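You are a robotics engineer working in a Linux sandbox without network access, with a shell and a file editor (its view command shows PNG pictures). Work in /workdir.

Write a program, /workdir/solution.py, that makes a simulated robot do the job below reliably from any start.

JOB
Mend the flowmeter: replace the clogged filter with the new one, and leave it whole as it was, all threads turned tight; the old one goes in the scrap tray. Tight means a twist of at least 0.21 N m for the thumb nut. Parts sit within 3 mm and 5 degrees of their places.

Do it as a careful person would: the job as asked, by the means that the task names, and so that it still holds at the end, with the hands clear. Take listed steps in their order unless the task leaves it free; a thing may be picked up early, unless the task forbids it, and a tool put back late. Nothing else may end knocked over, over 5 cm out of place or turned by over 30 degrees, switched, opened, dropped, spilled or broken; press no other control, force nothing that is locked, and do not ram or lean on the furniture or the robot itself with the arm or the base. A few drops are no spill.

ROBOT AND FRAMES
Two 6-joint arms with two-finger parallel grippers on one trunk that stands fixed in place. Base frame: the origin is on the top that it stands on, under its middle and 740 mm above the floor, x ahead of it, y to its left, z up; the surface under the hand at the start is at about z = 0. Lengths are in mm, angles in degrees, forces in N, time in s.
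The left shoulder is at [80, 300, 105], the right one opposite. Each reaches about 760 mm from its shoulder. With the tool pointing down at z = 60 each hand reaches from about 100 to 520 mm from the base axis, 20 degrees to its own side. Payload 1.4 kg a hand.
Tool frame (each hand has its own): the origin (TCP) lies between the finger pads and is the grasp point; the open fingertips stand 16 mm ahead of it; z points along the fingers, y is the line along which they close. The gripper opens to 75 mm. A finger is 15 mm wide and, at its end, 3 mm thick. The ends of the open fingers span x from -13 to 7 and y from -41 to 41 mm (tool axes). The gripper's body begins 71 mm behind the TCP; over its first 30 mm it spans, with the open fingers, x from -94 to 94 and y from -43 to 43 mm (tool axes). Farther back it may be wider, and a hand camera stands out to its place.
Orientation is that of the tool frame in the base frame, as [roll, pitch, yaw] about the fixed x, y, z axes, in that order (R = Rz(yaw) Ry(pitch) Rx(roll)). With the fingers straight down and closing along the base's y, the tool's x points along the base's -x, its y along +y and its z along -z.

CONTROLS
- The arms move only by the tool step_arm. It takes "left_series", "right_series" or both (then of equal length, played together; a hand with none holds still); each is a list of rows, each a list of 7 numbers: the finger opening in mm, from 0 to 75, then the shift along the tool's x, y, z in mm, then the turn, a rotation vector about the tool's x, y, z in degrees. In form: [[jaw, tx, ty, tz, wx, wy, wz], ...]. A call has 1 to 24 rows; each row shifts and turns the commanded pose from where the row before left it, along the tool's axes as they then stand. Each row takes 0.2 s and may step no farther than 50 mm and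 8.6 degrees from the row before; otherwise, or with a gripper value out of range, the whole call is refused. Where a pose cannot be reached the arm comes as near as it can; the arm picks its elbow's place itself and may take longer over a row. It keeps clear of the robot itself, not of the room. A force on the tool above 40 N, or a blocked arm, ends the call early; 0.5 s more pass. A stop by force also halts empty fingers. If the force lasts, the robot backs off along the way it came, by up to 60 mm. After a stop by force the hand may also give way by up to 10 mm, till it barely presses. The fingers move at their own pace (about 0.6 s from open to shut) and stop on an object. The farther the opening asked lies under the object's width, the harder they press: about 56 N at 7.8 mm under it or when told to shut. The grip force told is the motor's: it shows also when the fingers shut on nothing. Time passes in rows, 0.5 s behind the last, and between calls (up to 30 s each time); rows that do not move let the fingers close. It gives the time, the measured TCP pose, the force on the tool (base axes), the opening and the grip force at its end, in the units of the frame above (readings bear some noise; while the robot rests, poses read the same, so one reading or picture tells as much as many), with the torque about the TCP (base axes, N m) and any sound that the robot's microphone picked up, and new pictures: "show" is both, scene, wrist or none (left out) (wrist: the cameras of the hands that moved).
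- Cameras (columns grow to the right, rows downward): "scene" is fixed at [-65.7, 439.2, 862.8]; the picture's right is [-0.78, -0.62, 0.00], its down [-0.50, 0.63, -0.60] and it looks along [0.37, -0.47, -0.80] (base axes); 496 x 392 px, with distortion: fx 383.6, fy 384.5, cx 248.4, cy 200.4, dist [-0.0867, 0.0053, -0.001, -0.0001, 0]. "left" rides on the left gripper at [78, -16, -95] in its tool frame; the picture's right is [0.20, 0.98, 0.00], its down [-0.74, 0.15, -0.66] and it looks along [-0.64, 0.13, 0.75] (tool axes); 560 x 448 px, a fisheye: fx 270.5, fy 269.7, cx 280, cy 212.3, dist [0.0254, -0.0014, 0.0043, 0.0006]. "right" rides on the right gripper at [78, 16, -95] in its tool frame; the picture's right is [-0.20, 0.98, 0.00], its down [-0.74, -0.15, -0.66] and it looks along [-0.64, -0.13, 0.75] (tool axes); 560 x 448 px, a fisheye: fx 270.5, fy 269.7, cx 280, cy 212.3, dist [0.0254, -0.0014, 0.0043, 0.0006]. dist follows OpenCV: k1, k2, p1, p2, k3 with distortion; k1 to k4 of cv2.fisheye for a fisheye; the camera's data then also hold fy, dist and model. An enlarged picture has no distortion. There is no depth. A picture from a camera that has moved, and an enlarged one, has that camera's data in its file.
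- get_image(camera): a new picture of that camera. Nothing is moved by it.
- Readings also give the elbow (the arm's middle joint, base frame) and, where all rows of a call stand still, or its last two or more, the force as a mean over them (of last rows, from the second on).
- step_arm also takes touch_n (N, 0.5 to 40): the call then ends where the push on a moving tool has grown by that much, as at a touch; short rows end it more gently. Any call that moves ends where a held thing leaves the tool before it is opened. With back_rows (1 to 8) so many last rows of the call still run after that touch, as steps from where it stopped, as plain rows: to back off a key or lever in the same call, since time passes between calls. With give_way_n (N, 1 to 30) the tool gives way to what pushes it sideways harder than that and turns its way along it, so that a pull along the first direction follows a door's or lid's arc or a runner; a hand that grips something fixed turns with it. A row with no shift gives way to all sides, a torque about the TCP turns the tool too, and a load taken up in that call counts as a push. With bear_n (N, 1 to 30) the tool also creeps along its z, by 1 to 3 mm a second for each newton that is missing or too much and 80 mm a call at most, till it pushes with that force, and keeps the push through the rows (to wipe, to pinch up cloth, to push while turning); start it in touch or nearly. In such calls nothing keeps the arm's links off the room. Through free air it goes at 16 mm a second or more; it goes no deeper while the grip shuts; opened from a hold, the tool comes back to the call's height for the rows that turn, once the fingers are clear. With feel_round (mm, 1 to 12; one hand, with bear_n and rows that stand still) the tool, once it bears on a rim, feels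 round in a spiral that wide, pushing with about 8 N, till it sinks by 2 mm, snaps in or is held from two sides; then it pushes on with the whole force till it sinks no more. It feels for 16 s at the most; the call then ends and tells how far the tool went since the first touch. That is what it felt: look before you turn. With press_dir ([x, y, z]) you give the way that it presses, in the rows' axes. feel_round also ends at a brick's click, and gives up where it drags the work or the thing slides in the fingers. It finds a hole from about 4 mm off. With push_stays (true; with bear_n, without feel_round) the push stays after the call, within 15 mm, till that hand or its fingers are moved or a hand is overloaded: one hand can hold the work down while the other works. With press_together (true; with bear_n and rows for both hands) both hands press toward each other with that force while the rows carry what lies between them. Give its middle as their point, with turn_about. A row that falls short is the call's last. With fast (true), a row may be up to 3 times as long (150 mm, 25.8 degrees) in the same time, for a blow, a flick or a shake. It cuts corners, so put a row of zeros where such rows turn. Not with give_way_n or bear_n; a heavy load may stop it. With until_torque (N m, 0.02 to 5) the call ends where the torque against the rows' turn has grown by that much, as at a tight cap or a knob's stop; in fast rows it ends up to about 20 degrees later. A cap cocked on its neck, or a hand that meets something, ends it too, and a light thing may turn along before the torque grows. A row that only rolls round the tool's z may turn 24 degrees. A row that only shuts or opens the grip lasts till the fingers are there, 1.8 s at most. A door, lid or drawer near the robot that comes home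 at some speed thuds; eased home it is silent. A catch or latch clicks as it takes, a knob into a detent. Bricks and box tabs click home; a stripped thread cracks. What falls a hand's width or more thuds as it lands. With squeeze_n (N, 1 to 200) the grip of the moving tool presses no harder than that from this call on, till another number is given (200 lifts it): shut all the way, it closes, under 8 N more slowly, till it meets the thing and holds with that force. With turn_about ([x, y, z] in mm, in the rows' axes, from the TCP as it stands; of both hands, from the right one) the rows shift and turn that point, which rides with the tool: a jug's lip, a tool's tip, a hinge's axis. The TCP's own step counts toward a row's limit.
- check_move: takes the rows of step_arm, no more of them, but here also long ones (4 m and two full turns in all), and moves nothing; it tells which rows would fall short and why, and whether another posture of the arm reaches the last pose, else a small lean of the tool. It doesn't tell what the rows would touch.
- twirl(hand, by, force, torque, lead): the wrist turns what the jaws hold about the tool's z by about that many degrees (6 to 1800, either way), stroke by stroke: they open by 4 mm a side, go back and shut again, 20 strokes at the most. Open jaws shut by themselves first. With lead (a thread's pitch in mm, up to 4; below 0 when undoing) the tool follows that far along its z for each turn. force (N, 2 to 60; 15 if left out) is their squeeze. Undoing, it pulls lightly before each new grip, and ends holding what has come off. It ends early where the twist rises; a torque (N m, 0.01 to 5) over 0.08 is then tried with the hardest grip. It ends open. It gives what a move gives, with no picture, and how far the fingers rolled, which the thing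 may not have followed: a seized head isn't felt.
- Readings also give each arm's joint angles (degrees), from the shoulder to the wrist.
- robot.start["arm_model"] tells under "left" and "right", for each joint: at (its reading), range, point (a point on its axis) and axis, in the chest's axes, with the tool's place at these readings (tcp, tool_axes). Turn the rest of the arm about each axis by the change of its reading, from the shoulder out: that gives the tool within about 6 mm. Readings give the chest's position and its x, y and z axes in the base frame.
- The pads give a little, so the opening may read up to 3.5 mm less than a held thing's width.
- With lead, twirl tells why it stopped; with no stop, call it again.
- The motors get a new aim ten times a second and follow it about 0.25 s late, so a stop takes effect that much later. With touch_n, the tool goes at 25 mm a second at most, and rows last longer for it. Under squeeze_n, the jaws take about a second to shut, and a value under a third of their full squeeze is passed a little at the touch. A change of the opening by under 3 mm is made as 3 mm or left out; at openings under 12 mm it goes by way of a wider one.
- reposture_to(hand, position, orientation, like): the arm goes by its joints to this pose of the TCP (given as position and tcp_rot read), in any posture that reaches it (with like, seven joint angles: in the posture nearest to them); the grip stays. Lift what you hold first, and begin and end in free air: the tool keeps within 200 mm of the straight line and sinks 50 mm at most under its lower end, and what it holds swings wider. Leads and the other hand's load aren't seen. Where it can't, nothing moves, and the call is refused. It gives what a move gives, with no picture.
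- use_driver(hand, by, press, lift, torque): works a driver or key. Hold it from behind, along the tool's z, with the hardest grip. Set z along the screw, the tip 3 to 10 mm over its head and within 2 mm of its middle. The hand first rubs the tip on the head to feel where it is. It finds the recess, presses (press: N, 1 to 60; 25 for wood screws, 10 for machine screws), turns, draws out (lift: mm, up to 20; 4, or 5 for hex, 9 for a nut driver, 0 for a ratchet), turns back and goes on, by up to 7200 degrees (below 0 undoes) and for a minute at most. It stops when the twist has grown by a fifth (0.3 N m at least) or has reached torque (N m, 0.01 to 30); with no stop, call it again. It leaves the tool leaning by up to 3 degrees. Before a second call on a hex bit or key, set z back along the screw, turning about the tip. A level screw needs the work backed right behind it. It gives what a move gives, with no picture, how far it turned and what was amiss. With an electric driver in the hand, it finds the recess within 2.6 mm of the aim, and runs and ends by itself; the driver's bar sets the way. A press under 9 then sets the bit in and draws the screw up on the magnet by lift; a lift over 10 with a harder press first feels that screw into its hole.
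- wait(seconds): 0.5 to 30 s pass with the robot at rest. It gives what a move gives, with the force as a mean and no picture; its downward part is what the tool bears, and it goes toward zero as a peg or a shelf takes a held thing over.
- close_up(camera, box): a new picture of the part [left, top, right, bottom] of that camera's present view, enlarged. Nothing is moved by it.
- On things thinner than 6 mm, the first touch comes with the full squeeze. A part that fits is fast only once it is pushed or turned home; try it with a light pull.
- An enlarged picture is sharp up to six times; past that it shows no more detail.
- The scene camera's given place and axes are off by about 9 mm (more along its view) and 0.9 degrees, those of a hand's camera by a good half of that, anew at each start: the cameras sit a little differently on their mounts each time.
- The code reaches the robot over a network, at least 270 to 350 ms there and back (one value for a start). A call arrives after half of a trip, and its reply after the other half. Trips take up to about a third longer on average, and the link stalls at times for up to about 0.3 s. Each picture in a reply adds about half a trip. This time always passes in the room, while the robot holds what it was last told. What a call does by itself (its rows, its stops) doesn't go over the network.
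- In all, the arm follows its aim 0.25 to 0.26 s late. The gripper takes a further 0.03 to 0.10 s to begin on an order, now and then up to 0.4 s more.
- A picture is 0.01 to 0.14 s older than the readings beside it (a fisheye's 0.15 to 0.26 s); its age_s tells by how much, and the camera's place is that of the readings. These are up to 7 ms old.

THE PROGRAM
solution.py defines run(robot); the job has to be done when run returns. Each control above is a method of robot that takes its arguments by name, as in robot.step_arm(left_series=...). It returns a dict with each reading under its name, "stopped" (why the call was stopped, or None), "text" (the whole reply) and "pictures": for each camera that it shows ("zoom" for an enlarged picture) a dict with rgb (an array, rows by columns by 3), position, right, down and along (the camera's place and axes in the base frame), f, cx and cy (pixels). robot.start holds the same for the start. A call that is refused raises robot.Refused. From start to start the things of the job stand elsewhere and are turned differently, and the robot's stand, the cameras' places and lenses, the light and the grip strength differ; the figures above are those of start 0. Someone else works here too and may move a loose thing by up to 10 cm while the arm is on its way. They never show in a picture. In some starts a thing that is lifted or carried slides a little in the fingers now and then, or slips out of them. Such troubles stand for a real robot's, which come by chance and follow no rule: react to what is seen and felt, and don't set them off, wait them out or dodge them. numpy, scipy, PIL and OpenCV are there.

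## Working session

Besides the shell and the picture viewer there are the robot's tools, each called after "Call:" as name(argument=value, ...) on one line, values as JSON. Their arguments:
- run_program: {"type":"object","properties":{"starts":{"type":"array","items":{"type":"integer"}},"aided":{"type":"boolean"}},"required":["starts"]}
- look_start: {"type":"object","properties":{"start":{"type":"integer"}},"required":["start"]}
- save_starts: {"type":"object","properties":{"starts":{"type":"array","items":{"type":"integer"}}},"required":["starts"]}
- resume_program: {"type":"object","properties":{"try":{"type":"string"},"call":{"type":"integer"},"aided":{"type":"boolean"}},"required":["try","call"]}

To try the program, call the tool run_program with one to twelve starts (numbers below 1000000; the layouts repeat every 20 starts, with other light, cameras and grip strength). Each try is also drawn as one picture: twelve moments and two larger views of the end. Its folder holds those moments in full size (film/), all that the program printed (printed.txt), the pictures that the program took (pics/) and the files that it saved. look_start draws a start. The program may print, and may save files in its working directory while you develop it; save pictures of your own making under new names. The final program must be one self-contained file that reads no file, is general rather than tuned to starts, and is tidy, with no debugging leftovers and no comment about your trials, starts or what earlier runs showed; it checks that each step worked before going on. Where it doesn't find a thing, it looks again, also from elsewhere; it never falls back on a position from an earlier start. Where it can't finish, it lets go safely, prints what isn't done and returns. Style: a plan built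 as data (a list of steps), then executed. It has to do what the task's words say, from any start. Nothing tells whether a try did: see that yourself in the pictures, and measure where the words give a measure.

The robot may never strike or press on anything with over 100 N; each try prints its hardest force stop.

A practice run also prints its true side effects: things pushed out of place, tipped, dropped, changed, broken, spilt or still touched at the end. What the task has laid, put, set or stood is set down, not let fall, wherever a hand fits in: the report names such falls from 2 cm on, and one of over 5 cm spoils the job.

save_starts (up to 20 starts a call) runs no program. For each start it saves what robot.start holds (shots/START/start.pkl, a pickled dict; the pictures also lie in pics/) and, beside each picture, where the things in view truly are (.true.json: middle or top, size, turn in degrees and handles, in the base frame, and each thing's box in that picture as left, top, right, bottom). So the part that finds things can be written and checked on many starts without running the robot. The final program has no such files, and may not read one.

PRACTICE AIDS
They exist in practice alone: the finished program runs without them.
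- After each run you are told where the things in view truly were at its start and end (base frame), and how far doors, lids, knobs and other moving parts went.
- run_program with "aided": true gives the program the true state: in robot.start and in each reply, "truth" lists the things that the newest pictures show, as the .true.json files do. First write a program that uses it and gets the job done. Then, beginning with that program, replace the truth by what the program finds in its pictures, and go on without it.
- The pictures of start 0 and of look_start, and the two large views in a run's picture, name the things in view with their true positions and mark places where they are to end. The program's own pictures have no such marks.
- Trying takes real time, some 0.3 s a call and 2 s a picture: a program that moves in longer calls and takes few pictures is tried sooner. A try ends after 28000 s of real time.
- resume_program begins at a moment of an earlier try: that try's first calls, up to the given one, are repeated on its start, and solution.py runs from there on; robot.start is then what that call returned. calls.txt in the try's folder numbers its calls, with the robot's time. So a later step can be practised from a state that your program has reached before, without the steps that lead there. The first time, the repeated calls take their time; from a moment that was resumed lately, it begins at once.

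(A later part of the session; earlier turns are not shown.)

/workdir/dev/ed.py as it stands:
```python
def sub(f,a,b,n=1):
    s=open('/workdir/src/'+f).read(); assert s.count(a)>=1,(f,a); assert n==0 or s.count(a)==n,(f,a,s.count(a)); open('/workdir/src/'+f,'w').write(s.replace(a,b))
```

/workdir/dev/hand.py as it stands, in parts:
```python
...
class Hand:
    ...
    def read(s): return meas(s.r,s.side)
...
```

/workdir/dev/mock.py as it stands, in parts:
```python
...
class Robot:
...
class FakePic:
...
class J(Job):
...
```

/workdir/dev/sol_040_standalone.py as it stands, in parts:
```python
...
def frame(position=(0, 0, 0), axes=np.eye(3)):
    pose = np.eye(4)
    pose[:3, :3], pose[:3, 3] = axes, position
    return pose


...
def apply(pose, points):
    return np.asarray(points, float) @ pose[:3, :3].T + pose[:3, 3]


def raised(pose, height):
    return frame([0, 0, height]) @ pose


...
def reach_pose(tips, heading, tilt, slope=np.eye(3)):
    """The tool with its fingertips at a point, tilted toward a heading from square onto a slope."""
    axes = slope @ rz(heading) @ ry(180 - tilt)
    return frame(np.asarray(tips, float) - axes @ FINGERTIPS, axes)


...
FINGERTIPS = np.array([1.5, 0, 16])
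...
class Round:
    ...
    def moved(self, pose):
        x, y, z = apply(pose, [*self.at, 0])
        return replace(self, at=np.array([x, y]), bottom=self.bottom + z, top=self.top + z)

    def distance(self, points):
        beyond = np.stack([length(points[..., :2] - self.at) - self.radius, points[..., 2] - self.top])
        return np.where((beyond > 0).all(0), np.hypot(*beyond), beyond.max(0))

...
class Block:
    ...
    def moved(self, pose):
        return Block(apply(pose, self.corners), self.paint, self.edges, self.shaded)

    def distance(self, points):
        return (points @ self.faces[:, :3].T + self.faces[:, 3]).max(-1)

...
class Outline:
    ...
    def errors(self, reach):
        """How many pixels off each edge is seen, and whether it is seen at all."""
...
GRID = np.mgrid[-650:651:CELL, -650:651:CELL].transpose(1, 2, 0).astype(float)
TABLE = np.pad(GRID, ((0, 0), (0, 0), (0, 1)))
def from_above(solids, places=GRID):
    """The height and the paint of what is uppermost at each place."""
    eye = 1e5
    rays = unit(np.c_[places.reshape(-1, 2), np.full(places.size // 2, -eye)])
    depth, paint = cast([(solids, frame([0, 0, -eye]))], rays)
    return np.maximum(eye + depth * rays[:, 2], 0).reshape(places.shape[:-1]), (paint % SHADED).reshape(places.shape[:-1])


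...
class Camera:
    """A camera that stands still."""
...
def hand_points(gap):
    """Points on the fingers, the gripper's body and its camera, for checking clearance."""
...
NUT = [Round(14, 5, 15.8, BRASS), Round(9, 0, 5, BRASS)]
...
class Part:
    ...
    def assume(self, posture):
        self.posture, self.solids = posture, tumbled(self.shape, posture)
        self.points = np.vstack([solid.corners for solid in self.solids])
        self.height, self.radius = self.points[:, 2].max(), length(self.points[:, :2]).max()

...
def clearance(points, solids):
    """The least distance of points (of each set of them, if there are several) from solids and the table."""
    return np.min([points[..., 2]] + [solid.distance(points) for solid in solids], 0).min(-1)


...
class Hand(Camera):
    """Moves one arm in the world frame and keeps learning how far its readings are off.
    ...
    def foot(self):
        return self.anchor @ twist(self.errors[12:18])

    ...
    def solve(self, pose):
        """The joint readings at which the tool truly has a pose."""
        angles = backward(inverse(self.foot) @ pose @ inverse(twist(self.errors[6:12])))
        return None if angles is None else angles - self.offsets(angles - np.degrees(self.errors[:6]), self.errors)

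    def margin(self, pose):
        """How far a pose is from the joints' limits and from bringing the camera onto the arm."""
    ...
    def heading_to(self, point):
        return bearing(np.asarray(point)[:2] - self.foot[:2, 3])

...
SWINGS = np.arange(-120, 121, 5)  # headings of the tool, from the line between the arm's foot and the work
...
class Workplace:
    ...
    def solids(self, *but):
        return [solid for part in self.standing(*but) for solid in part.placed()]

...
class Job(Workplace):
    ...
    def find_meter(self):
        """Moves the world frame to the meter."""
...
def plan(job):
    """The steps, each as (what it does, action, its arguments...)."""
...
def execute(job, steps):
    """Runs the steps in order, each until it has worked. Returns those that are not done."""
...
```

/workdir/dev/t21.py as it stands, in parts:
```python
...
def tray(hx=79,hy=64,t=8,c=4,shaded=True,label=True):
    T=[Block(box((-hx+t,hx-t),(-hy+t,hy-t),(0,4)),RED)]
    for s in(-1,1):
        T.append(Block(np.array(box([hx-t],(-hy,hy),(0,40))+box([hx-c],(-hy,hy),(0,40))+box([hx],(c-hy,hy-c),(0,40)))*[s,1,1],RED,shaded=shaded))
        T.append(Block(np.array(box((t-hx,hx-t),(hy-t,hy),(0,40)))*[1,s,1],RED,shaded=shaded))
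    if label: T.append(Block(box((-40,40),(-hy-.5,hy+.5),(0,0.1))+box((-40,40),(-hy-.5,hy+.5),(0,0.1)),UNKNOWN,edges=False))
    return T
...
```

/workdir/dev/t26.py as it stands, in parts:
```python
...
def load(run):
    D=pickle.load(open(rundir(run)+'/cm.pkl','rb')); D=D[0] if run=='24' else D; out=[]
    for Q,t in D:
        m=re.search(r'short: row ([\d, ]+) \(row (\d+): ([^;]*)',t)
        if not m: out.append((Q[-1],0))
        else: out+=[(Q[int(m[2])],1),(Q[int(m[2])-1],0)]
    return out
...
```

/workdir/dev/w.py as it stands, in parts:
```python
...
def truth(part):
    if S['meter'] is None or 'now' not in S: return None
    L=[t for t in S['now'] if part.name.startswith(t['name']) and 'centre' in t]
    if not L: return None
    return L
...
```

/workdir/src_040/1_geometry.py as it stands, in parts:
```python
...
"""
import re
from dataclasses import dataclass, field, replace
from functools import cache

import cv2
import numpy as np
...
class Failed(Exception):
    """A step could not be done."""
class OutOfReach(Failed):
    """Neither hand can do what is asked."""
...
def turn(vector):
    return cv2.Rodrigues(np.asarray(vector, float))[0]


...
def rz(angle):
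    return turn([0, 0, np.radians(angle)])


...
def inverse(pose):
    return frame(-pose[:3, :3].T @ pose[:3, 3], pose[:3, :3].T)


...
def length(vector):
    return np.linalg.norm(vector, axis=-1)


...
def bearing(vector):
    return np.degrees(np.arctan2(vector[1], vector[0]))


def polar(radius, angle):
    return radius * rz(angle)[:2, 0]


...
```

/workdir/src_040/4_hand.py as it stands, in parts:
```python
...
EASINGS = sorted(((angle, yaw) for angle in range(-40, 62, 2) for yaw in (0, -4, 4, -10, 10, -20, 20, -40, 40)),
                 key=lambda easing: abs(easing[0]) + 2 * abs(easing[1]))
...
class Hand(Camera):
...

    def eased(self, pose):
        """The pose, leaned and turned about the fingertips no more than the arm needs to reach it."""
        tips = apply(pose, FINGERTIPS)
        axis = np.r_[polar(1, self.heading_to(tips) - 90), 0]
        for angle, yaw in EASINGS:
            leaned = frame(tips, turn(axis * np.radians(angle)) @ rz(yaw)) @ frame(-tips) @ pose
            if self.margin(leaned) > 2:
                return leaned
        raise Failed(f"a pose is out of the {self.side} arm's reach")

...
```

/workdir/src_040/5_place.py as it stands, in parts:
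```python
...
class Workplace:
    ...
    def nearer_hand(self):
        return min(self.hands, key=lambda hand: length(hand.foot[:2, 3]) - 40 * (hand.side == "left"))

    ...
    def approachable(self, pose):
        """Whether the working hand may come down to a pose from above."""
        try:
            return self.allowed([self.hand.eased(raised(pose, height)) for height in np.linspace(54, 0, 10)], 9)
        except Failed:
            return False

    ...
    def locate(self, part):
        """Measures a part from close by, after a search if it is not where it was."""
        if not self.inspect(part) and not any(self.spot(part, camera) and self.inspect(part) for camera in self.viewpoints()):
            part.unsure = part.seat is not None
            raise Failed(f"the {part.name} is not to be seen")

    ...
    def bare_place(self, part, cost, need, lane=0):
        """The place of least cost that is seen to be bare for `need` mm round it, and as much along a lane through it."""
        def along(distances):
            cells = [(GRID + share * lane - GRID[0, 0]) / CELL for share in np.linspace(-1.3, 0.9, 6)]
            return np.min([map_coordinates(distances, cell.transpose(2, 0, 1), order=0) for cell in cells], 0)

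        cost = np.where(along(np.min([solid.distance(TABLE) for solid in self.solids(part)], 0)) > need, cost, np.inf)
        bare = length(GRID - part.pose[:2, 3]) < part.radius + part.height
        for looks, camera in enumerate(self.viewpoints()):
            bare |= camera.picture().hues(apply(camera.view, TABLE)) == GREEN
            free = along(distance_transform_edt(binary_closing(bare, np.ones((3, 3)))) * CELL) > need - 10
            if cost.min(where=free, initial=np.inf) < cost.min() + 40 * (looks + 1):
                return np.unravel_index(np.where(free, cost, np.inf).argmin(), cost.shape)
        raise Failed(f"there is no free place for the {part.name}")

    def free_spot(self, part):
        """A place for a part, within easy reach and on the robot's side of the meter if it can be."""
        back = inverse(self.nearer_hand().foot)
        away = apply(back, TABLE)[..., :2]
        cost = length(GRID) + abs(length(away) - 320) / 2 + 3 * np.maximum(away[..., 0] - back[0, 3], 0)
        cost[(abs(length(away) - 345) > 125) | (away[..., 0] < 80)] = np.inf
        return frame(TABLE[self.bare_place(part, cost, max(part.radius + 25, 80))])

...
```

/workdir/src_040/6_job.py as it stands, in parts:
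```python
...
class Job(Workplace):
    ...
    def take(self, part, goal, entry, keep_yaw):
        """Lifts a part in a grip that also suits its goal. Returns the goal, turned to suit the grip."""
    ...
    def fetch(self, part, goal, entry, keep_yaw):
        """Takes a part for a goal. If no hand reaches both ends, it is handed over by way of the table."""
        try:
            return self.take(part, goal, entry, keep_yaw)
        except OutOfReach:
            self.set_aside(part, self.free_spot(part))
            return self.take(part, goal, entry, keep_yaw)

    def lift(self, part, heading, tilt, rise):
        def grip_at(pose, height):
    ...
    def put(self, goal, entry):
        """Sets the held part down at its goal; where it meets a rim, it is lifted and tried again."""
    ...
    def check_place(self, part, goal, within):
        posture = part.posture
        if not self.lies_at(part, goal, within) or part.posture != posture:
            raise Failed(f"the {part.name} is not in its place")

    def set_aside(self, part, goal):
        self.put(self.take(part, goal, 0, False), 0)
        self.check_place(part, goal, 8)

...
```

```bash
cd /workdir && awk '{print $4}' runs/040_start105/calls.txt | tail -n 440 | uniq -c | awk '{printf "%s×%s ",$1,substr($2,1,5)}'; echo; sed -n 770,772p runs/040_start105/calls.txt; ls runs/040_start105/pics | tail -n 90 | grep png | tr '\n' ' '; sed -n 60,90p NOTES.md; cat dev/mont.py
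```

```text
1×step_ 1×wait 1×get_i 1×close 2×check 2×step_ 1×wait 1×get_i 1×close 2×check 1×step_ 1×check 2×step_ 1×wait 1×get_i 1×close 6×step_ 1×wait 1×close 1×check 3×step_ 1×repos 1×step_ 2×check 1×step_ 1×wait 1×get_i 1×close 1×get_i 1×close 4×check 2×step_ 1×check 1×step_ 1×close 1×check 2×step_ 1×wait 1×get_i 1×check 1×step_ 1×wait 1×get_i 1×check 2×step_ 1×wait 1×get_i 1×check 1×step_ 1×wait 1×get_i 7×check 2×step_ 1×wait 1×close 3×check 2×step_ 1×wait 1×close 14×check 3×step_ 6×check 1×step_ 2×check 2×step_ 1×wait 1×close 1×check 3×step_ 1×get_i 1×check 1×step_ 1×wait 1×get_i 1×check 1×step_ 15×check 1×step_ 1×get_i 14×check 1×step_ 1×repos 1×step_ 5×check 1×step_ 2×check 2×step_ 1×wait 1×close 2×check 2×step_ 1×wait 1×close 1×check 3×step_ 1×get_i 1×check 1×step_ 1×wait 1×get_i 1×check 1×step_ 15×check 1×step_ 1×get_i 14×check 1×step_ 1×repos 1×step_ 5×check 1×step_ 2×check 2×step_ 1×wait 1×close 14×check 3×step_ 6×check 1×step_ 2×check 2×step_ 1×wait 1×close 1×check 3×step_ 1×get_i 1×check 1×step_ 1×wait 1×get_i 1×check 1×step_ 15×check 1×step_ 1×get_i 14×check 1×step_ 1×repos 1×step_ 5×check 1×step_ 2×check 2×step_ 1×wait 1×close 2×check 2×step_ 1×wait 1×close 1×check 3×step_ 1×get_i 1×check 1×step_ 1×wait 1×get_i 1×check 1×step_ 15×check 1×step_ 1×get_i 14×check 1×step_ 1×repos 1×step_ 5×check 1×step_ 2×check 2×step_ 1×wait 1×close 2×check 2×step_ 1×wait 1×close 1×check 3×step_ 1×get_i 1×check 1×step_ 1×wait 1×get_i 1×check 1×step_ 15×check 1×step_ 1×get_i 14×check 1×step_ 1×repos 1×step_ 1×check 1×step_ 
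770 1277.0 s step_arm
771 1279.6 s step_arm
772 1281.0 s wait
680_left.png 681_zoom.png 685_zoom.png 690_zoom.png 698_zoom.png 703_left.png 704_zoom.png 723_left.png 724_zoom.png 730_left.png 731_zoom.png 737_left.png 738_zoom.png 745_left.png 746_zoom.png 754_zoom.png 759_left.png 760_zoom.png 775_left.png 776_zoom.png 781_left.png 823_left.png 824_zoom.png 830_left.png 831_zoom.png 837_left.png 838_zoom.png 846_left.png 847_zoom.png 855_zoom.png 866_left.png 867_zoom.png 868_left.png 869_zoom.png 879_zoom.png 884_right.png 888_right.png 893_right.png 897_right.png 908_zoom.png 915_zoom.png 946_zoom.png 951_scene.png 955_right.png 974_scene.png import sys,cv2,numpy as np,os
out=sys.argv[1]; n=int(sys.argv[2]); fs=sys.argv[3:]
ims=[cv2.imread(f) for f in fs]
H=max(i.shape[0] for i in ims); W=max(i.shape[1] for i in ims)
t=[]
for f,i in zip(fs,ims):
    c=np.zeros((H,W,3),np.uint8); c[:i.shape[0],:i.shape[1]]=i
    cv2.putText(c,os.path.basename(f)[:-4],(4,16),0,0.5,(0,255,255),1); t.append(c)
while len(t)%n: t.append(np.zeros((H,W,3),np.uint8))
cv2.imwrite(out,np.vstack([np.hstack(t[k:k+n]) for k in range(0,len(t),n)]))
```

```bash
cd /workdir
cat > dev/t50.py <<'E'
# reach map of a fallen part round the meter
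import sys; sys.path.insert(0,'/workdir/dev')
from mock import *
def setup(n):
    rb=Robot(n); j=rb.job=J(rb); j.rb=rb; j.log=[]
    for h in j.hands: h.errors[:]=0
    j.find_meter(); j.tray.pose=j.truth[j.tray]; j.new_filter.pose=None; return rb,j
if __name__=='__main__':
    rb,j=setup(5); nut=j.nuts[1]; nut.pose=frame([132-260,189-150,0]); tips=apply(nut.pose,[0,0,6.5]); S=j.solids(nut)
    for h in j.hands:
        print(h.side)
        for tilt in range(-50,71,10):
            H=h.heading_to(tips)+SWINGS[::3]
            m=np.array([min(h.margin(raised(reach_pose(tips,x,tilt),l)) for l in (0,10)) for x in H])
            c=np.array([clearance(apply(reach_pose(tips,x,tilt),hand_points(40)),S) for x in H])
            print('%3d'%tilt,' '.join('%3d/%-3d'%(max(a,-99),b) for a,b in zip(m,c)))
E
python3 dev/t50.py
```

```text
left
-50   7/-22  10/-22  13/-22  12/-22  12/-22   9/-22   7/-22   5/-23   5/-45   5/-73   7/-71   9/-69  12/-77  12/-55  13/-29  10/-24   7/-22
-40  10/-2   11/-2   12/-2   13/-2   12/-2   10/-2    9/-16   8/-23   8/-45   8/-58   9/-58  10/-58  12/-58  13/-54  12/-27  11/-24  10/-18
-30  14/2    13/2    12/2    11/2    11/2     9/2     7/-14   6/-22   5/-38   6/-38   7/-38   9/-38  11/-38  11/-38  12/-28  13/-24  14/-17
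-20  18/4    15/4    13/4    10/4     8/4     5/2     3/-12   2/-14   2/-18   2/-21   3/-20   5/-20   8/-22  10/-20  13/-20  15/-20  18/-16
-10  20/5    18/5    14/5    10/5     5/4     1/1    -2/0    -4/-7   -5/-12  -4/-14  -2/-15   1/-12   5/-12  10/-13  14/-15  18/-13  20/-11
  0  17/6    21/6    16/6    10/5     4/1    -1/0    -7/-1  -11/-6  -13/-8  -11/-10  -7/-10  -1/-7    4/-4   10/-8   16/-10  21/-10  17/-6 
 10   2/-10  18/3    18/3    11/0     3/-1   -4/-1  -11/-7  -18/-27 -21/-19 -18/-27 -11/-7   -4/0     3/2    11/-2   18/-4   18/-4    2/-2 
 20 -10/-14   3/1    19/-1   12/-3    4/-4   -4/-2  -14/-7  -23/-38 -28/-30 -23/-38 -14/-7   -4/4     4/4    12/4    19/3     3/1   -10/2  
 30 -21/-15  -9/-12   3/-7   14/-7    5/-7   -4/-6  -14/-7  -25/-39 -33/-30 -25/-39 -14/-7   -4/3     5/3    14/3     3/3    -9/3   -21/3  
 40 -31/-35 -21/-35 -11/-17   1/-12   7/-12  -3/-8  -14/-7  -25/-39 -35/-30 -25/-39 -14/-7   -3/2     7/2     1/2   -11/2   -21/2   -31/2  
 50 -39/-58 -32/-43 -24/-21 -14/-18  -2/-15  -2/-12 -13/-7  -25/-36 -36/-34 -25/-36 -13/-7   -2/-2   -2/-2  -14/-2  -24/-2  -32/-2  -39/-2 
 60 -46/-75 -41/-45 -35/-25 -29/-25 -22/-25 -13/-25 -13/-25 -25/-39 -61/-35 -25/-39 -13/-25 -13/-25 -22/-25 -29/-25 -35/-25 -41/-25 -46/-25
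 70 -51/-75 -49/-47 -45/-47 -42/-47 -38/-47 -34/-47 -33/-47 -39/-47 -62/-47 -39/-47 -33/-47 -34/-47 -38/-47 -42/-47 -45/-47 -49/-47 -51/-47
right
-50  12/-76  21/-70 -99/-71 -99/-75 -99/-48 -99/-24 -99/-24 -99/-22 -99/-22 -99/-26 -99/-38 -99/-34 -99/-39 -99/-22 -99/-22  21/-22  12/-22
-40  11/-58  22/-58 -99/-58 -99/-58 -99/-48 -99/-24 -99/-23 -99/-18 -99/-8  -99/-26 -99/-39 -99/-35 -99/-38 -99/-11 -99/-2   22/-2   11/-2 
-30  10/-38  20/-38 -23/-38 -99/-38 -99/-38 -99/-24 -99/-22 -99/-15 -99/-7  -99/-25 -99/-37 -99/-33 -99/-40 -99/-11 -23/2    20/2    10/2  
-20   8/-21  18/-20  -9/-20 -99/-21 -99/-20 -99/-20 -99/-20 -99/-13 -99/-6  -99/-26 -99/-31 -99/-28 -99/-36 -99/-11  -9/4    18/4     8/4  
-10   5/-15  13/-14  -4/-11 -99/-12 -99/-14 -99/-15 -99/-12 -99/-10 -99/-3  -99/-23 -99/-21 -99/-18 -99/-25 -99/-11  -4/5    13/5     5/5  
  0   2/-10   7/-9   -2/-5  -22/-5  -99/-9  -99/-10 -99/-9  -99/-4  -99/0   -99/-14 -99/-7  -99/-4  -99/-12 -22/-8   -2/6     7/6     2/6  
 10  -1/-25  -1/-2   -1/0    -1/1    -1/-2   -1/-4   -1/-3   -1/-1   -1/2    -1/-2   -1/-1   -1/0    -1/-8   -1/-8   -1/-7   -1/-5   -1/3  
 20 -99/-30 -99/0    -3/4     7/4    14/4    20/2    24/1    26/2    27/2    26/-1   24/-4   20/-4   14/-11   7/-24  -3/-19 -99/-7  -99/1  
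 30 -99/-31 -99/0    -7/3    13/3    26/3    35/3    41/3    45/3    46/2    45/-6   41/-6   35/-12  26/-12  13/-23  -7/-19 -99/-12 -99/-12
 40 -99/-31 -99/0   -17/2    17/2    35/2    47/2    55/2    60/2    62/0    60/-12  55/-20  47/-35  35/-35  17/-35 -17/-35 -99/-35 -99/-31
 50 -99/-31 -99/-2  -99/-2   19/-2   41/-2   48/-2   58/-2   60/-2   58/-2   60/-11  59/-22  48/-40  41/-58  19/-58 -99/-58 -99/-58 -99/-35
 60 -99/-30 -99/-25 -99/-25  20/-25  31/-25  40/-25  54/-25  49/-25  47/-25  49/-25  54/-25  40/-42  31/-72  20/-81 -99/-80 -99/-67 -99/-37
 70 -99/-47 -99/-47 -99/-47  14/-47  21/-47  32/-47  47/-47  40/-47  38/-47  40/-47  47/-47  32/-47  21/-72  14/-78 -99/-77 -99/-68 -99/-47
```

```bash
cd /workdir && cat > /tmp/e1.py <<'E'
import sys; sys.path.insert(0,'/workdir/dev')
from ed import sub
sub('1_geometry.py','import re\n','import re\nfrom contextlib import suppress\n')
sub('6_job.py','''        try:
            return self.take(part, goal, entry, keep_yaw)
        except OutOfReach:
            self.set_aside(part, self.free_spot(part))
            return self.take(part, goal, entry, keep_yaw)
''','''        for hands in (self.hands, self.hands[:1], self.hands[1:]):
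            with suppress(OutOfReach):
                return self.take(part, goal, entry, keep_yaw)
            with suppress(OutOfReach):
                self.put(self.take(part, self.free_spot(part, *hands), 0, False), 0)
                self.locate(part)
        return self.take(part, goal, entry, keep_yaw)
''')
sub('6_job.py','''        self.put(self.take(part, goal, 0, False), 0)
        self.check_place(part, goal, 8)''','''        self.put(self.fetch(part, goal, 0, False), 0)
        self.check_place(part, goal, 8)''')
sub('5_place.py','''    def free_spot(self, part):
        """A place for a part, within easy reach and on the robot's side of the meter if it can be."""
        back = inverse(self.nearer_hand().foot)
        away = apply(back, TABLE)[..., :2]
        cost = length(GRID) + abs(length(away) - 320) / 2 + 3 * np.maximum(away[..., 0] - back[0, 3], 0)
        cost[(abs(length(away) - 345) > 125) | (away[..., 0] < 80)] = np.inf
''','''    def free_spot(self, part, *hands):
        """A place for a part, within easy reach of some hands and on the robot's side of the meter if it can be."""
        cost = length(GRID)
        for hand in hands or [self.nearer_hand()]:
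            back = inverse(hand.foot)
            away = apply(back, TABLE)[..., :2]
            cost += abs(length(away) - 320) / 2 + 3 * np.maximum(away[..., 0] - back[0, 3], 0)
            cost[(length(away) < 220) | (length(away) > (520 if hands else 470)) | (away[..., 0] < 80)] = np.inf
''')
sub('5_place.py','raise Failed(f"there is no free place','raise OutOfReach(f"there is no free place')
E
python3 /tmp/e1.py && python3 dev/build.py
cat > dev/t51.py <<'E'
# Monte Carlo of planning after drops: python3 dev/t51.py layouts per_stage seed
import sys; sys.path.insert(0,'/workdir/dev')
from mock import *
import copy,io,contextlib
CUR=[None]; Camera.picture=lambda c,*a:FakePic(CUR[0])
def snaps(n):
    f=f'/tmp/snap{n}.pkl'
    if os.path.exists(f): return pickle.load(open(f,'rb'))
    rb=Robot(n); j=rb.job=J(rb); j.rb=rb; j.log=[]; CUR[0]=j; out={}; rb.start=dict(pictures=rb.start['pictures'],**{k:v for k,v in rb.start.items() if k!='pictures'})
    for h in j.hands: h.errors[:]=0
    for i,st in enumerate(plan(j)):
        rb.step=i; out[i]=pickle.dumps(j); assert not execute(j,[st])
    pickle.dump(out,open(f,'wb')); return out
def part_of(j,i): return {5:j.nuts[0],6:j.nuts[1],7:j.nuts[2],8:j.nozzle,9:j.straightener,10:j.old_filter,11:j.new_filter,12:j.straightener,13:j.nozzle,14:j.nuts[0],15:j.nuts[1],16:j.nuts[2]}[i]
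def case(sn,i,rng):
    j=pickle.loads(sn[i]); k=pickle.loads(sn[i+1]); CUR[0]=j; p=part_of(j,i); a,b=j.truth[p][:2,3],k.truth[part_of(k,i)][:2,3]
    for q in j.parts:
        for nm,sh in (('nut',NUT),):
            if nm in q.name: q.shape=sh
    nut='nut' in p.name; j.log=[]; j.rb.worst={}; j.rb.t=0
    if p is j.nozzle: post=0
    else: post=rng.choice([0,90,180],p=[.5,.15,.35] if nut else [.65,.2,.15])
    p.assume(post); S=[x.moved(j.truth[q]) for q in j.truth if q is not p for x in q.solids]+list(j.rb.tall.values())
    while 1:
        xy=a+(b-a)*rng.uniform()+rng.normal(0,45 if nut else 30,2); z=from_above([x for q in (j.body,j.tray) for x in [y.moved(j.truth[q]) for y in q.solids]],xy[None])[0][0]
        P=frame([*xy,round(z)],rz(rng.normal(0,15) if p.period else rng.uniform(0,360))); pts=apply(P,np.vstack([p.points,p.points*[.6,.6,1]])); pts[:,2]=np.maximum(pts[:,2],z+1.5)
        if round(z) in (0,4,50,56) and min(x.distance(pts).min() for x in S)>0.3: break
    p.pose=P.copy(); j.truth[p]=P; p.fixed=False; p.unsure=p.fallen=True
    return j,p,post,P
if __name__=='__main__':
  for n in eval(sys.argv[1]):
    sn=snaps(n)
    for i in range(5,17):
        for r in range(int(sys.argv[2])):
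            j,p,post,P=case(sn,i,np.random.default_rng([n,i,r,int(sys.argv[3])])); t0=time.time(); o=io.StringIO(); M.ATTEMPTS=2
            with contextlib.redirect_stdout(o): bad=execute(j,[plan(j)[i]])
            print('BAD' if bad else 'ok ',n,i,r,p.name[-8:],'P%d'%post,P[:3,3],'yaw%d'%bearing(P[:,0]),'rt%d'%(time.time()-t0),' '.join(j.log),set(o.getvalue().split('\n'))-{''} or '',{k:v for k,v in j.rb.worst.items() if v[0]<{'limit':0,'self':-8,'stroke':30}.get(k,10)} or '',flush=True)
E
(python3 dev/t51.py '[5,0,7,1,15]' 2 0 > /tmp/mc0.txt 2>&1 &); (python3 dev/t51.py '[11,2,14,18,3]' 2 0 > /tmp/mc1.txt 2>&1 &); sleep 420; cat /tmp/mc0.txt /tmp/mc1.txt | cut -c1-250
```

```text
ok  5 5 0 mb nut 1 P180 [ 47. 116.   0.] yaw132 rt8 L L  {'leaf': (7, 5, '')}
ok  5 5 1 mb nut 1 P0 [ 72. -28.  56.] yaw-44 rt3 L  
ok  5 6 0 mb nut 2 P180 [-17.  86.  56.] yaw-151 rt8 L L  {'leaf': (7, 6, '')}
BAD 5 6 1 mb nut 2 P0 [-143.  145.    0.] yaw-67 rt15  {'Trouble: the thumb nut 2 is not to be seen'} 
ok  5 7 0 mb nut 3 P90 [   0. -134.    0.] yaw87 rt11 R R  
ok  5 7 1 mb nut 3 P180 [ 19. -51.  56.] yaw85 rt8 L R  
ok  5 8 0 t nozzle P0 [-95. 296.   0.] yaw2 rt0 nozzle@[215. 460.]  
ok  5 8 1 t nozzle P0 [-69. 273.   0.] yaw3 rt0 nozzle@[215. 460.]  
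ok  5 9 0 ightener P90 [-133.  329.    0.] yaw97 rt1 htener@[140. 540.]  
ok  5 9 1 ightener P0 [-137.  383.    0.] yaw-85 rt1 htener@[140. 540.]  
ok  5 10 0 d filter P0 [ -52. -127.    0.] yaw-137 rt10 L  
ok  5 10 1 d filter P180 [-19. -84.  56.] yaw-52 rt8 L  
ok  5 11 0 w filter P0 [32. -5. 56.] yaw90 rt6 filter@[340. 355.] L L  
ok  5 11 1 w filter P90 [-20. 219.   0.] yaw-173 rt8 L L  
ok  5 12 0 ightener P180 [-17.  63.  56.] yaw-89 rt10 htener@[140. 540.] L L L  
ok  5 12 1 ightener P0 [-32. 160.   0.] yaw155 rt3 L  
ok  5 13 0 t nozzle P0 [-52. 179.   0.] yaw-20 rt2 L  
ok  5 13 1 t nozzle P0 [-30. 275.   0.] yaw3 rt2 L  
ok  5 14 0 mb nut 1 P180 [137.  73.   0.] yaw-10 rt9 L L  {'leaf': (-18, 14, 'take/take')}
ok  5 14 1 mb nut 1 P0 [148.  49.   0.] yaw-88 rt4 L  {'leaf': (-26, 14, 'take/take'), 'leafA': (-2, 14, 'take/take')}
ok  5 15 0 mb nut 2 P0 [-125.   13.    0.] yaw28 rt7 R  
BAD 5 15 1 mb nut 2 P90 [-108.   54.    0.] yaw-176 rt1  {"Trouble: a pose is out of the left arm's reach"} 
ok  5 16 0 mb nut 3 P0 [  51. -118.    0.] yaw63 rt5 L  
ok  5 16 1 mb nut 3 P180 [ -5. -67.  56.] yaw-73 rt10 L R  
ok  0 5 0 mb nut 1 P0 [ 63. -86.  50.] yaw49 rt3 L  
ok  0 5 1 mb nut 1 P0 [ 31. -67.  56.] yaw65 rt3 L  
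ok  0 6 0 mb nut 2 P0 [-126.  -13.    0.] yaw47 rt4 L  
ok  0 6 1 mb nut 2 P180 [-35. 123.   0.] yaw-96 rt8 L L  
ok  0 7 0 mb nut 3 P0 [  40. -123.    0.] yaw-57 rt7 R  
ok  0 7 1 mb nut 3 P0 [ 21. -41.  56.] yaw85 rt4 R  
ok  0 8 0 t nozzle P0 [-11. 184.   0.] yaw-7 rt1 nozzle@[310. 280.]  
ok  0 8 1 t nozzle P0 [ 1. 89. 56.] yaw2 rt2 nozzle@[310. 280.] L  
ok  0 9 0 ightener P0 [ -81. -142.    0.] yaw-27 rt1 htener@[ 175. -115.]  
ok  0 9 1 ightener P0 [-55. -38.  56.] yaw102 rt2 htener@[ 175. -115.] L  
ok  0 10 0 d filter P0 [21. 22. 56.] yaw49 rt7 R  
ok  0 10 1 d filter P180 [-25. -19.  56.] yaw16 rt7 R  
ok  0 11 0 w filter P0 [-62. 133.   0.] yaw-11 rt6 filter@[300. 395.] L L  
ok  0 11 1 w filter P0 [-47.  71.  56.] yaw-176 rt6 filter@[300. 395.] L L  
ok  0 12 0 ightener P0 [-126. -167.    0.] yaw-65 rt2 R  
ok  0 12 1 ightener P0 [-66. -48.  56.] yaw-96 rt5 htener@[ 175. -115.] R R  
ok  0 13 0 t nozzle P0 [ -9. 261.   0.] yaw3 rt3 L  
ok  0 13 1 t nozzle P0 [ -6. 185.   0.] yaw-10 rt2 R  
ok  0 14 0 mb nut 1 P90 [87. 65. 50.] yaw-96 rt7 L L  
ok  0 14 1 mb nut 1 P0 [35. 35. 56.] yaw65 rt4 L  
ok  0 15 0 mb nut 2 P90 [-86.  23.  56.] yaw-90 rt8 L L  
ok  0 15 1 mb nut 2 P90 [-149.   32.    0.] yaw89 rt9 L L  
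ok  0 16 0 mb nut 3 P180 [-55. -35.  56.] yaw66 rt9 L L  
ok  0 16 1 mb nut 3 P90 [ -67. -120.    0.] yaw-151 rt10 L L  
ok  11 5 0 mb nut 1 P0 [ 60. -41.  56.] yaw-129 rt3 L  
ok  11 5 1 mb nut 1 P0 [116.  43.   0.] yaw-166 rt4 L  {'leaf': (-54, 5, 'take/take'), 'leafA': (-25, 5, 'take/take')}
ok  11 6 0 mb nut 2 P0 [-55. 128.   0.] yaw54 rt3  nut 2@[275. 455.] L  
ok  11 6 1 mb nut 2 P0 [-23. 239.   0.] yaw-158 rt3  nut 2@[275. 455.] L  
ok  11 7 0 mb nut 3 P90 [ -2. -84.  56.] yaw-35 rt8 L R  
ok  11 7 1 mb nut 3 P0 [  7. -82.  56.] yaw146 rt4 L  
ok  11 8 0 t nozzle P0 [ 23. 261.   0.] yaw-13 rt1 nozzle@[315. 575.]  
ok  11 8 1 t nozzle P0 [ 90. 335.   0.] yaw8 rt1 nozzle@[295. 610.]  
ok  11 9 0 ightener P90 [  51. -183.    0.] yaw-147 rt2 htener@[335.  45.]  
ok  11 9 1 ightener P0 [  25. -169.    0.] yaw73 rt1 htener@[335.  45.]  
ok  11 10 0 d filter P0 [ -47. -119.    0.] yaw-99 rt5 L  
ok  11 10 1 d filter P90 [ -73. -250.    4.] yaw-160 rt6 L  
ok  11 11 0 w filter P0 [-24. 230.   0.] yaw-88 rt4 L  
ok  11 11 1 w filter P0 [-43. 211.   0.] yaw92 rt4 L  
ok  11 12 0 ightener P0 [  92. -142.    0.] yaw84 rt3 L  {'leaf': (6, 12, 'take/take')}
ok  11 12 1 ightener P0 [ 108. -215.    0.] yaw38 rt3 L  
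ok  11 13 0 t nozzle P0 [ 59. 210.   0.] yaw3 rt3 L  
ok  11 13 1 t nozzle P0 [ 56. 318.   0.] yaw-8 rt2 L  
ok  11 14 0 mb nut 1 P0 [90. 71. 50.] yaw-159 rt4 L  {'leaf': (9, 14, 'take/take')}
ok  11 14 1 mb nut 1 P180 [52. 53. 56.] yaw-13 rt9 L L  
ok  11 15 0 mb nut 2 P180 [ 0. 65. 56.] yaw113 rt9 L L  
ok  11 15 1 mb nut 2 P0 [ 88. 211.   0.] yaw94 rt3 L  {'leaf': (8, 15, 'take/take')}
ok  11 16 0 mb nut 3 P90 [ 18. -88.  56.] yaw-105 rt8 L R  
ok  11 16 1 mb nut 3 P0 [  33. -154.    0.] yaw-166 rt5 L  
ok  2 5 0 mb nut 1 P180 [23. 69. 56.] yaw-162 rt7 L L  
ok  2 5 1 mb nut 1 P180 [134.  72.   0.] yaw99 rt6 L L  {'leaf': (-7, 5, 'take/take')}
ok  2 6 0 mb nut 2 P180 [-85.   7.  56.] yaw111 rt8 L L  
ok  2 6 1 mb nut 2 P0 [-90.  -6.  56.] yaw-82 rt3 L  
ok  2 7 0 mb nut 3 P0 [ 15. -61.  56.] yaw0 rt3 L  
ok  2 7 1 mb nut 3 P0 [107. -96.   0.] yaw176 rt2 L  
ok  2 8 0 t nozzle P0 [-194.   -6.    0.] yaw-3 rt1 nozzle@[155.  50.]  
ok  2 8 1 t nozzle P0 [-197.  -58.    0.] yaw12 rt1 nozzle@[155.  50.]  
ok  2 9 0 ightener P0 [ 1. 78. 56.] yaw65 rt3 htener@[360. 305.] L  
ok  2 9 1 ightener P0 [-20.  71.  56.] yaw-60 rt2 htener@[360. 305.] L  
ok  2 10 0 d filter P90 [  7. -23.  56.] yaw95 rt3 L  
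ok  2 10 1 d filter P0 [ -7. -46.  56.] yaw109 rt3 L  
ok  2 11 0 w filter P0 [-154.   27.    0.] yaw158 rt2 R  
ok  2 11 1 w filter P90 [17. 12. 56.] yaw101 rt10 filter@[145. -60.] R R R  
ok  2 12 0 ightener P90 [ 44. 249.   0.] yaw-122 rt6 L L  
ok  2 12 1 ightener P90 [-54.  64.  56.] yaw3 rt10 htener@[360. 305.] L L L  
ok  2 13 0 t nozzle P0 [-179.  -85.    0.] yaw4 rt3 L  
ok  2 13 1 t nozzle P0 [-179.  -47.    0.] yaw-13 rt3 L  
ok  2 14 0 mb nut 1 P0 [69. 56. 56.] yaw-82 rt4 L  
ok  2 14 1 mb nut 1 P0 [74. 27. 56.] yaw-144 rt4 L  
ok  2 15 0 mb nut 2 P0 [-51.  34.  56.] yaw5 rt5 L  
ok  2 15 1 mb nut 2 P0 [-62.  -4.  56.] yaw66 rt4 L  
ok  2 16 0 mb nut 3 P0 [ 67. -31.  56.] yaw40 rt4 L  
ok  2 16 1 mb nut 3 P180 [  -3. -143.    0.] yaw81 rt10 R R  
ok  14 5 0 mb nut 1 P180 [113.  77.   0.] yaw-139 rt7 L L  {'leaf': (-35, 5, 'take/take'), 'leafA': (-10, 5, 'take/take')}
ok  14 5 1 mb nut 1 P0 [ 77. 151.   0.] yaw105 rt3 L  {'leaf': (-5, 5, 'take/take')}
```

```bash
cd /workdir && sleep 500; cat /tmp/mc0.txt /tmp/mc1.txt | wc -l; pgrep -f t51 | wc -l; cat /tmp/mc0.txt /tmp/mc1.txt | grep "BAD\|{" | cut -c1-250 | tail -n 32
```

```text
229
2
ok  5 5 0 mb nut 1 P180 [ 47. 116.   0.] yaw132 rt8 L L  {'leaf': (7, 5, '')}
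ok  5 6 0 mb nut 2 P180 [-17.  86.  56.] yaw-151 rt8 L L  {'leaf': (7, 6, '')}
BAD 5 6 1 mb nut 2 P0 [-143.  145.    0.] yaw-67 rt15  {'Trouble: the thumb nut 2 is not to be seen'} 
ok  5 14 0 mb nut 1 P180 [137.  73.   0.] yaw-10 rt9 L L  {'leaf': (-18, 14, 'take/take')}
ok  5 14 1 mb nut 1 P0 [148.  49.   0.] yaw-88 rt4 L  {'leaf': (-26, 14, 'take/take'), 'leafA': (-2, 14, 'take/take')}
BAD 5 15 1 mb nut 2 P90 [-108.   54.    0.] yaw-176 rt1  {"Trouble: a pose is out of the left arm's reach"} 
BAD 7 5 1 mb nut 1 P0 [151. -19.   0.] yaw108 rt35  nut 1@[180.   0.]  nut 1@[180.   5.]  nut 1@[180.  -5.]  nut 1@[180.   0.]  nut 1@[180.   5.]  nut 1@[180.  -5.] {'Trouble: neither hand can get there'} 
ok  7 7 1 mb nut 3 P90 [  22. -149.    0.] yaw85 rt13 R R  {'pole': (-17, 7, 'inspect')}
ok  7 16 0 mb nut 3 P90 [  14. -158.    0.] yaw1 rt11 R R  {'pole': (-17, 16, 'inspect')}
ok  7 16 1 mb nut 3 P180 [ -6. -70.  56.] yaw157 rt18 L R  {'pole': (-19, 16, 'put')}
ok  1 5 0 mb nut 1 P0 [112.  60.   0.] yaw-154 rt3 L  {'leaf': (-23, 5, 'take/take'), 'leafA': (0, 5, 'take/take')}
ok  1 5 1 mb nut 1 P0 [117.  89.   0.] yaw-44 rt2 L  {'leaf': (-29, 5, 'take/take'), 'leafA': (-3, 5, 'take/take')}
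BAD 1 6 0 mb nut 2 P0 [-112.   26.    0.] yaw-7 rt41  nut 2@[140. -30.]  nut 2@[340. 455.]  nut 2@[180. 150.]  nut 2@[140. -30.]  nut 2@[340. 455.]  nut 2@[180. 150.] {'Trouble: neither hand can get there'} 
BAD 15 6 0 mb nut 2 P0 [-149.   45.    0.] yaw-56 rt0  {"Trouble: a pose is out of the left arm's reach"} 
ok  11 5 1 mb nut 1 P0 [116.  43.   0.] yaw-166 rt4 L  {'leaf': (-54, 5, 'take/take'), 'leafA': (-25, 5, 'take/take')}
ok  11 12 0 ightener P0 [  92. -142.    0.] yaw84 rt3 L  {'leaf': (6, 12, 'take/take')}
ok  11 14 0 mb nut 1 P0 [90. 71. 50.] yaw-159 rt4 L  {'leaf': (9, 14, 'take/take')}
ok  11 15 1 mb nut 2 P0 [ 88. 211.   0.] yaw94 rt3 L  {'leaf': (8, 15, 'take/take')}
ok  2 5 1 mb nut 1 P180 [134.  72.   0.] yaw99 rt6 L L  {'leaf': (-7, 5, 'take/take')}
ok  14 5 0 mb nut 1 P180 [113.  77.   0.] yaw-139 rt7 L L  {'leaf': (-35, 5, 'take/take'), 'leafA': (-10, 5, 'take/take')}
ok  14 5 1 mb nut 1 P0 [ 77. 151.   0.] yaw105 rt3 L  {'leaf': (-5, 5, 'take/take')}
BAD 14 6 0 mb nut 2 P0 [-110.   81.    0.] yaw-4 rt37  nut 2@[215.  45.]  nut 2@[210.  70.]  nut 2@[210.  70.]  nut 2@[215.  45.]  nut 2@[210.  70.]  nut 2@[210.  70.] {'Trouble: neither hand can get there'} 
ok  14 7 1 mb nut 3 P180 [ -63. -112.    0.] yaw109 rt15 L L  {'pole': (-23, 7, 'put')}
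BAD 14 14 1 mb nut 1 P90 [116.  51.   0.] yaw-124 rt36  nut 1@[215.  45.]  nut 1@[310. 455.]  nut 1@[210.  70.]  nut 1@[215.  45.]  nut 1@[310. 455.]  nut 1@[210.  70.] {'Trouble: neither hand can get there'} {'leaf': (-2, 14, 'inspect')}
ok  14 15 0 mb nut 2 P0 [-138.  142.    0.] yaw156 rt4 L  {'self': (-12, 15, 'take/take')}
BAD 14 15 1 mb nut 2 P90 [ -0. -53.  56.] yaw-79 rt41  nut 2@[215.  45.]  nut 2@[310. 455.]  nut 2@[210.  70.]  nut 2@[215.  45.]  nut 2@[310. 455.]  nut 2@[210.  70.] {'Trouble: neither hand can get there'} 
ok  14 16 0 mb nut 3 P180 [  41. -132.    0.] yaw63 rt8 L R  {'pole': (1, 16, 'inspect')}
ok  3 6 0 mb nut 2 P0 [-195.   79.    0.] yaw-56 rt4 R  {'self': (-10, 6, 'inspect')}
ok  3 10 1 d filter P90 [ -96. -212.    4.] yaw-41 rt31 filter@[360. 425.] filter@[160. 210.] {'Trouble: neither hand can get there'} 
```

```bash
cd /workdir && cat > dev/t52.py <<'E'
import sys; sys.path.insert(0,'/workdir/dev')
from t51 import *
for n,i,r in eval(sys.argv[1]):
    j,p,post,P=case(snaps(n),i,np.random.default_rng([n,i,r,int(sys.argv[2]) if len(sys.argv)>2 else 0]))
    try: st=plan(j)[i]; st[1](*st[2:]); print('ok',n,i,r,j.log,{k:v for k,v in j.rb.worst.items() if v[0]<{'limit':0,'self':-8,'stroke':30}.get(k,10)})
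    except Failed as e:
        tb=traceback.extract_tb(e.__traceback__); print(n,i,r,P[:3,3],post,e,[(f.name,f.lineno) for f in tb][1:],j.log)
E
python3 dev/t52.py '[(15,6,0),(5,15,1)]'; sleep 30; cat /tmp/mc0.txt /tmp/mc1.txt | wc -l;  tail -q -n 8 /tmp/mc0.txt /tmp/mc1.txt | grep "BAD\|{" | cut -c1-250
```

```text
15 6 0 [-149.   45.    0.] 0 a pose is out of the left arm's reach [('remove_nut', 1570), ('locate', 1220), ('inspect', 1179), ('travel', 1002), ('<genexpr>', 1002), ('eased', 773)] []
5 15 1 [-108.   54.    0.] 90 a pose is out of the left arm's reach [('screw_on', 1578), ('locate', 1220), ('inspect', 1179), ('travel', 1002), ('<genexpr>', 1002), ('eased', 773)] []
240
```

```bash
cd /workdir && cat > /tmp/t.py <<'E'
import sys; sys.path.insert(0,'/workdir/dev')
from t51 import *
_e=Hand.eased
def eased(h,pose):
    try: return _e(h,pose)
    except Failed:
        f=sys._getframe(1); 
        if f.f_code.co_name=='<genexpr>':
            g=sys._getframe(2).f_locals; t=apply(pose,FINGERTIPS)
            print('tips',t,'r',length(t[:2]-h.foot[:2,3]),'angles',h.solve(pose),'m',h.margin(pose),'height',g['height'],g['heights'],g['lowest'],'goal',h.solve(g['goal']),apply(g['goal'],FINGERTIPS))
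        raise
Hand.eased=eased
for n,i,r in [(15,6,0),(5,15,1)]:
    j,p,post,P=case(snaps(n),i,np.random.default_rng([n,i,r,0]))
    try: st=plan(j)[i]; st[1](*st[2:])
    except Failed as e: print(e)
E
python3 /tmp/t.py
```

```text
tips [-149.   45.  110.] r 114.99835305899389 angles [ 16.  -6. 126.  90.  19. -30.] m -1.96441251795018 height 106 [np.float64(89.79998573216153), np.float64(41.72760730190757)] 90 goal [ 16.   0. 136.  74.  19. -30.] [-149.   45.   46.]
a pose is out of the left arm's reach
tips [-108.   54.  134.] r 133.1883719556714 angles [  6. -13. 126.  93.  25. -42.] m -4.841885113923098 height 130 [np.float64(96.80009100026683), np.float64(53.92760730190757)] 90 goal [  6.  -7. 139.  73.  25. -42.] [-108.   54.   58.]
a pose is out of the left arm's reach
```

```bash
cd /workdir && cat > /tmp/e2.py <<'E'
import sys; sys.path.insert(0,'/workdir/dev')
from ed import sub
sub('4_hand.py','''    def eased(self, pose):
        """The pose, leaned and turned about the fingertips no more than the arm needs to reach it."""
        tips = apply(pose, FINGERTIPS)
        axis = np.r_[polar(1, self.heading_to(tips) - 90), 0]
        for angle, yaw in EASINGS:
            leaned = frame(tips, turn(axis * np.radians(angle)) @ rz(yaw)) @ frame(-tips) @ pose
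            if self.margin(leaned) > 2:
                return leaned
''','''    def eased(self, pose, leeway=60):
        """The pose, leaned and turned about the fingertips and at worst shifted, no more than the arm needs to reach it."""
        tips = apply(pose, FINGERTIPS)
        outward, axis = (np.r_[polar(1, self.heading_to(tips) - angle), 0] for angle in (0, 90))
        toward_ease = outward * np.sign(320 - length(tips[:2] - self.foot[:2, 3]))
        for shift, (angle, yaw) in product(range(0, leeway + 1, 10), EASINGS):
            leaned = frame(tips + shift * toward_ease, turn(axis * np.radians(angle)) @ rz(yaw)) @ frame(-tips) @ pose
            if self.margin(leaned) > 2:
                return leaned
''')
sub('1_geometry.py','from functools import cache\n','from functools import cache\nfrom itertools import product\n')
sub('5_place.py','[self.hand.eased(raised(pose, height)) for height in np.linspace(54, 0, 10)]','[self.hand.eased(raised(pose, height), 0) for height in np.linspace(54, 0, 10)]')
E
python3 /tmp/e2.py && python3 dev/build.py && python3 dev/t52.py '[(15,6,0),(5,15,1)]'
cat > /tmp/t.py <<'E'
import glob,re
for f in sorted(glob.glob('/workdir/runs/0[23]*/trace.txt')):
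    L=open(f).read().split('\n'); last=-99
    for i,l in enumerate(L):
        m=re.search(r"EXC.*the (thumb nut \d|inlet nozzle|flow straightener|new filter|clogged filter) slipped",l)
        if m and i-last>12:
            last=i; inj=[x for x in L[max(i-8,0):i] if 'INJECTED' in x]
            s=next((x for x in L[i:i+400] if 'sight '+m[1] in x and ' True ' in x),'')
            print(f.split('/')[-2],m[1][-8:],'INJ '+re.search(r'\[.*?\]',inj[0])[0] if inj else 'REAL','->',re.sub(' +',' ',' '.join(re.findall(r'P\d+ \[.*?\]',s))))
E
python3 /tmp/t.py | grep "nut\|REAL"
```

```text
ok 15 6 0 ['R'] {'self': (-22, 6, 'inspect')}
ok 5 15 1 [' nut 2@[ 295. -160.]', 'R', 'L', 'L'] {'pole': (-12, 15, 'take/take')}
025_start23 mb nut 1 REAL -> 
025_start24 mb nut 3 REAL -> 
025_start26 mb nut 2 REAL -> 
032_start21 mb nut 1 INJ [ 65.1   4.1 148.7] -> P0 [127.6 35.5 0.9]
032_start25 mb nut 3 INJ [ -2.  -62.5 157.8] -> P0 [-69.7 1.5 56.1]
032_start25 mb nut 3 INJ [  1.4 -37.9 150.4] -> P0 [-21.7 -41.5 62.4]
032_start25 t nozzle REAL -> P0 [ 1. -0.8 55.4]
032_start26 mb nut 3 INJ [ 26.5 -56.  146.3] -> P90 [ 251.1 -289.8 -0.1]
032_start26 mb nut 3 INJ [-23.8 -56.6 135.9] -> P90 [ 81.6 -48.1 50. ]
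032_start26 mb nut 3 REAL -> P90 [ 44.9 275.2 -0.5]
032_start27 mb nut 3 INJ [ 33.5 -60.2 151.7] -> P180 [ 101.2 -363.1 0. ]
032_start29 mb nut 1 INJ [ 34.7  58.7 135.3] -> P0 [42.7 57.9 58.4]
032_start29 mb nut 1 INJ [ 41.8  64.7 162. ] -> P90 [51.4 53.7 55.5]
032_start32 mb nut 3 INJ [  1.5 -56.3 158.2] -> P180 [-11.6 -40.2 63.1]
032_start35 mb nut 1 INJ [ 44.7  47.7 159.8] -> P90 [139.4 47.7 -0.1]
032_start35 mb nut 1 INJ [ 85.6 240.3  92.1] -> P0 [ 96.1 183.8 0.1]
032_start35 mb nut 2 INJ [-48.6  25.7 161.7] -> P0 [-46.4 26.9 56.1]
032_start38 t nozzle REAL -> P0 [-155.8 -175.5 -0.5]
032_start38 mb nut 1 INJ [ 66.2  -2.2 163.6] -> P0 [27.3 70.9 56.4]
032_start38 mb nut 1 INJ [ 62.7   3.6 162. ] -> P0 [ 41.5 -57.9 56. ]
033_start43 mb nut 1 REAL -> P0 [50.1 38.2 60.6]
033_start47 t nozzle REAL -> P0 [-205. 18.4 0. ]
034_start52 mb nut 1 INJ [34.  58.9 73. ] -> P0 [34.3 56.9 61.1]
034_start53 mb nut 2 INJ [-33.9  58.6 106.5] -> P0 [-34.2 59. 74.7]
034_start53 mb nut 3 INJ [-34.3 -58.3 108.2] -> P0 [-34.1 -58.9 74.3]
034_start53 mb nut 3 INJ [-33.7 -57.7 110.4] -> P0 [-34. -58.9 74.3]
034_start54 mb nut 1 INJ [ 68.9  -0.3 105.1] -> P0 [67.5 -0.2 70.1]
034_start55 mb nut 1 INJ [ 69.6  -0.1 105.1] -> P0 [ 198.4 -119.6 0.5]
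034_start55 mb nut 1 INJ [ 198.5 -120.3   28.1] -> P0 [ 194.7 -120.6 0.8]
034_start55 mb nut 2 INJ [-33.7  58.8 110. ] -> P0 [-33.9 58.8 69.8]
034_start55 mb nut 3 INJ [  6.3 -56.9  75.4] -> P0 [ 6. -56.5 61.1]
034_start56 mb nut 2 REAL -> P180 [-70.9 -31.3 56.5]
034_start58 mb nut 1 INJ [ 66.8   0.4 105.1] -> P90 [66.9 0.7 71.3]
034_start58 mb nut 2 INJ [-33.   58.9 110.4] -> P0 [-33.8 58.7 74.8]
034_start59 mb nut 3 INJ [-36.5 -58.7 106. ] -> P0 [-33.8 -58.5 73.9]
034_start60 t nozzle REAL -> P0 [ 1.1 0.7 55.7]
034_start60 mb nut 1 INJ [32.7 59.7 76.4] -> P0 [34. 60.2 60.7]
034_start61 mb nut 1 INJ [ 68.8  -0.  105.1] -> P0 [67.6 -0.2 75.1]
034_start61 mb nut 3 INJ [-34.4 -59.4 105.1] -> P0 [-34.1 -58.8 69.3]
034_start61 mb nut 3 INJ [-33.5 -58.6 105.1] -> P0 [-34.1 -59.5 74.2]
034_start62 mb nut 3 INJ [-33.4 -59.2 105.1] -> P0 [-34. -58.9 74.9]
034_start62 mb nut 3 INJ [-33.3 -59.8 105.1] -> P0 [-34.1 -58.8 69.9]
034_start63 mb nut 2 INJ [-33.5  58.3 114. ] -> P0 [-34.2 58.8 74.8]
034_start63 mb nut 2 INJ [-34.2  59.3 105.2] -> P0 [-35.1 59.6 70.7]
034_start63 mb nut 2 INJ [-34.8  59.9 114. ] -> P0 [-34. 58.8 74.7]
```

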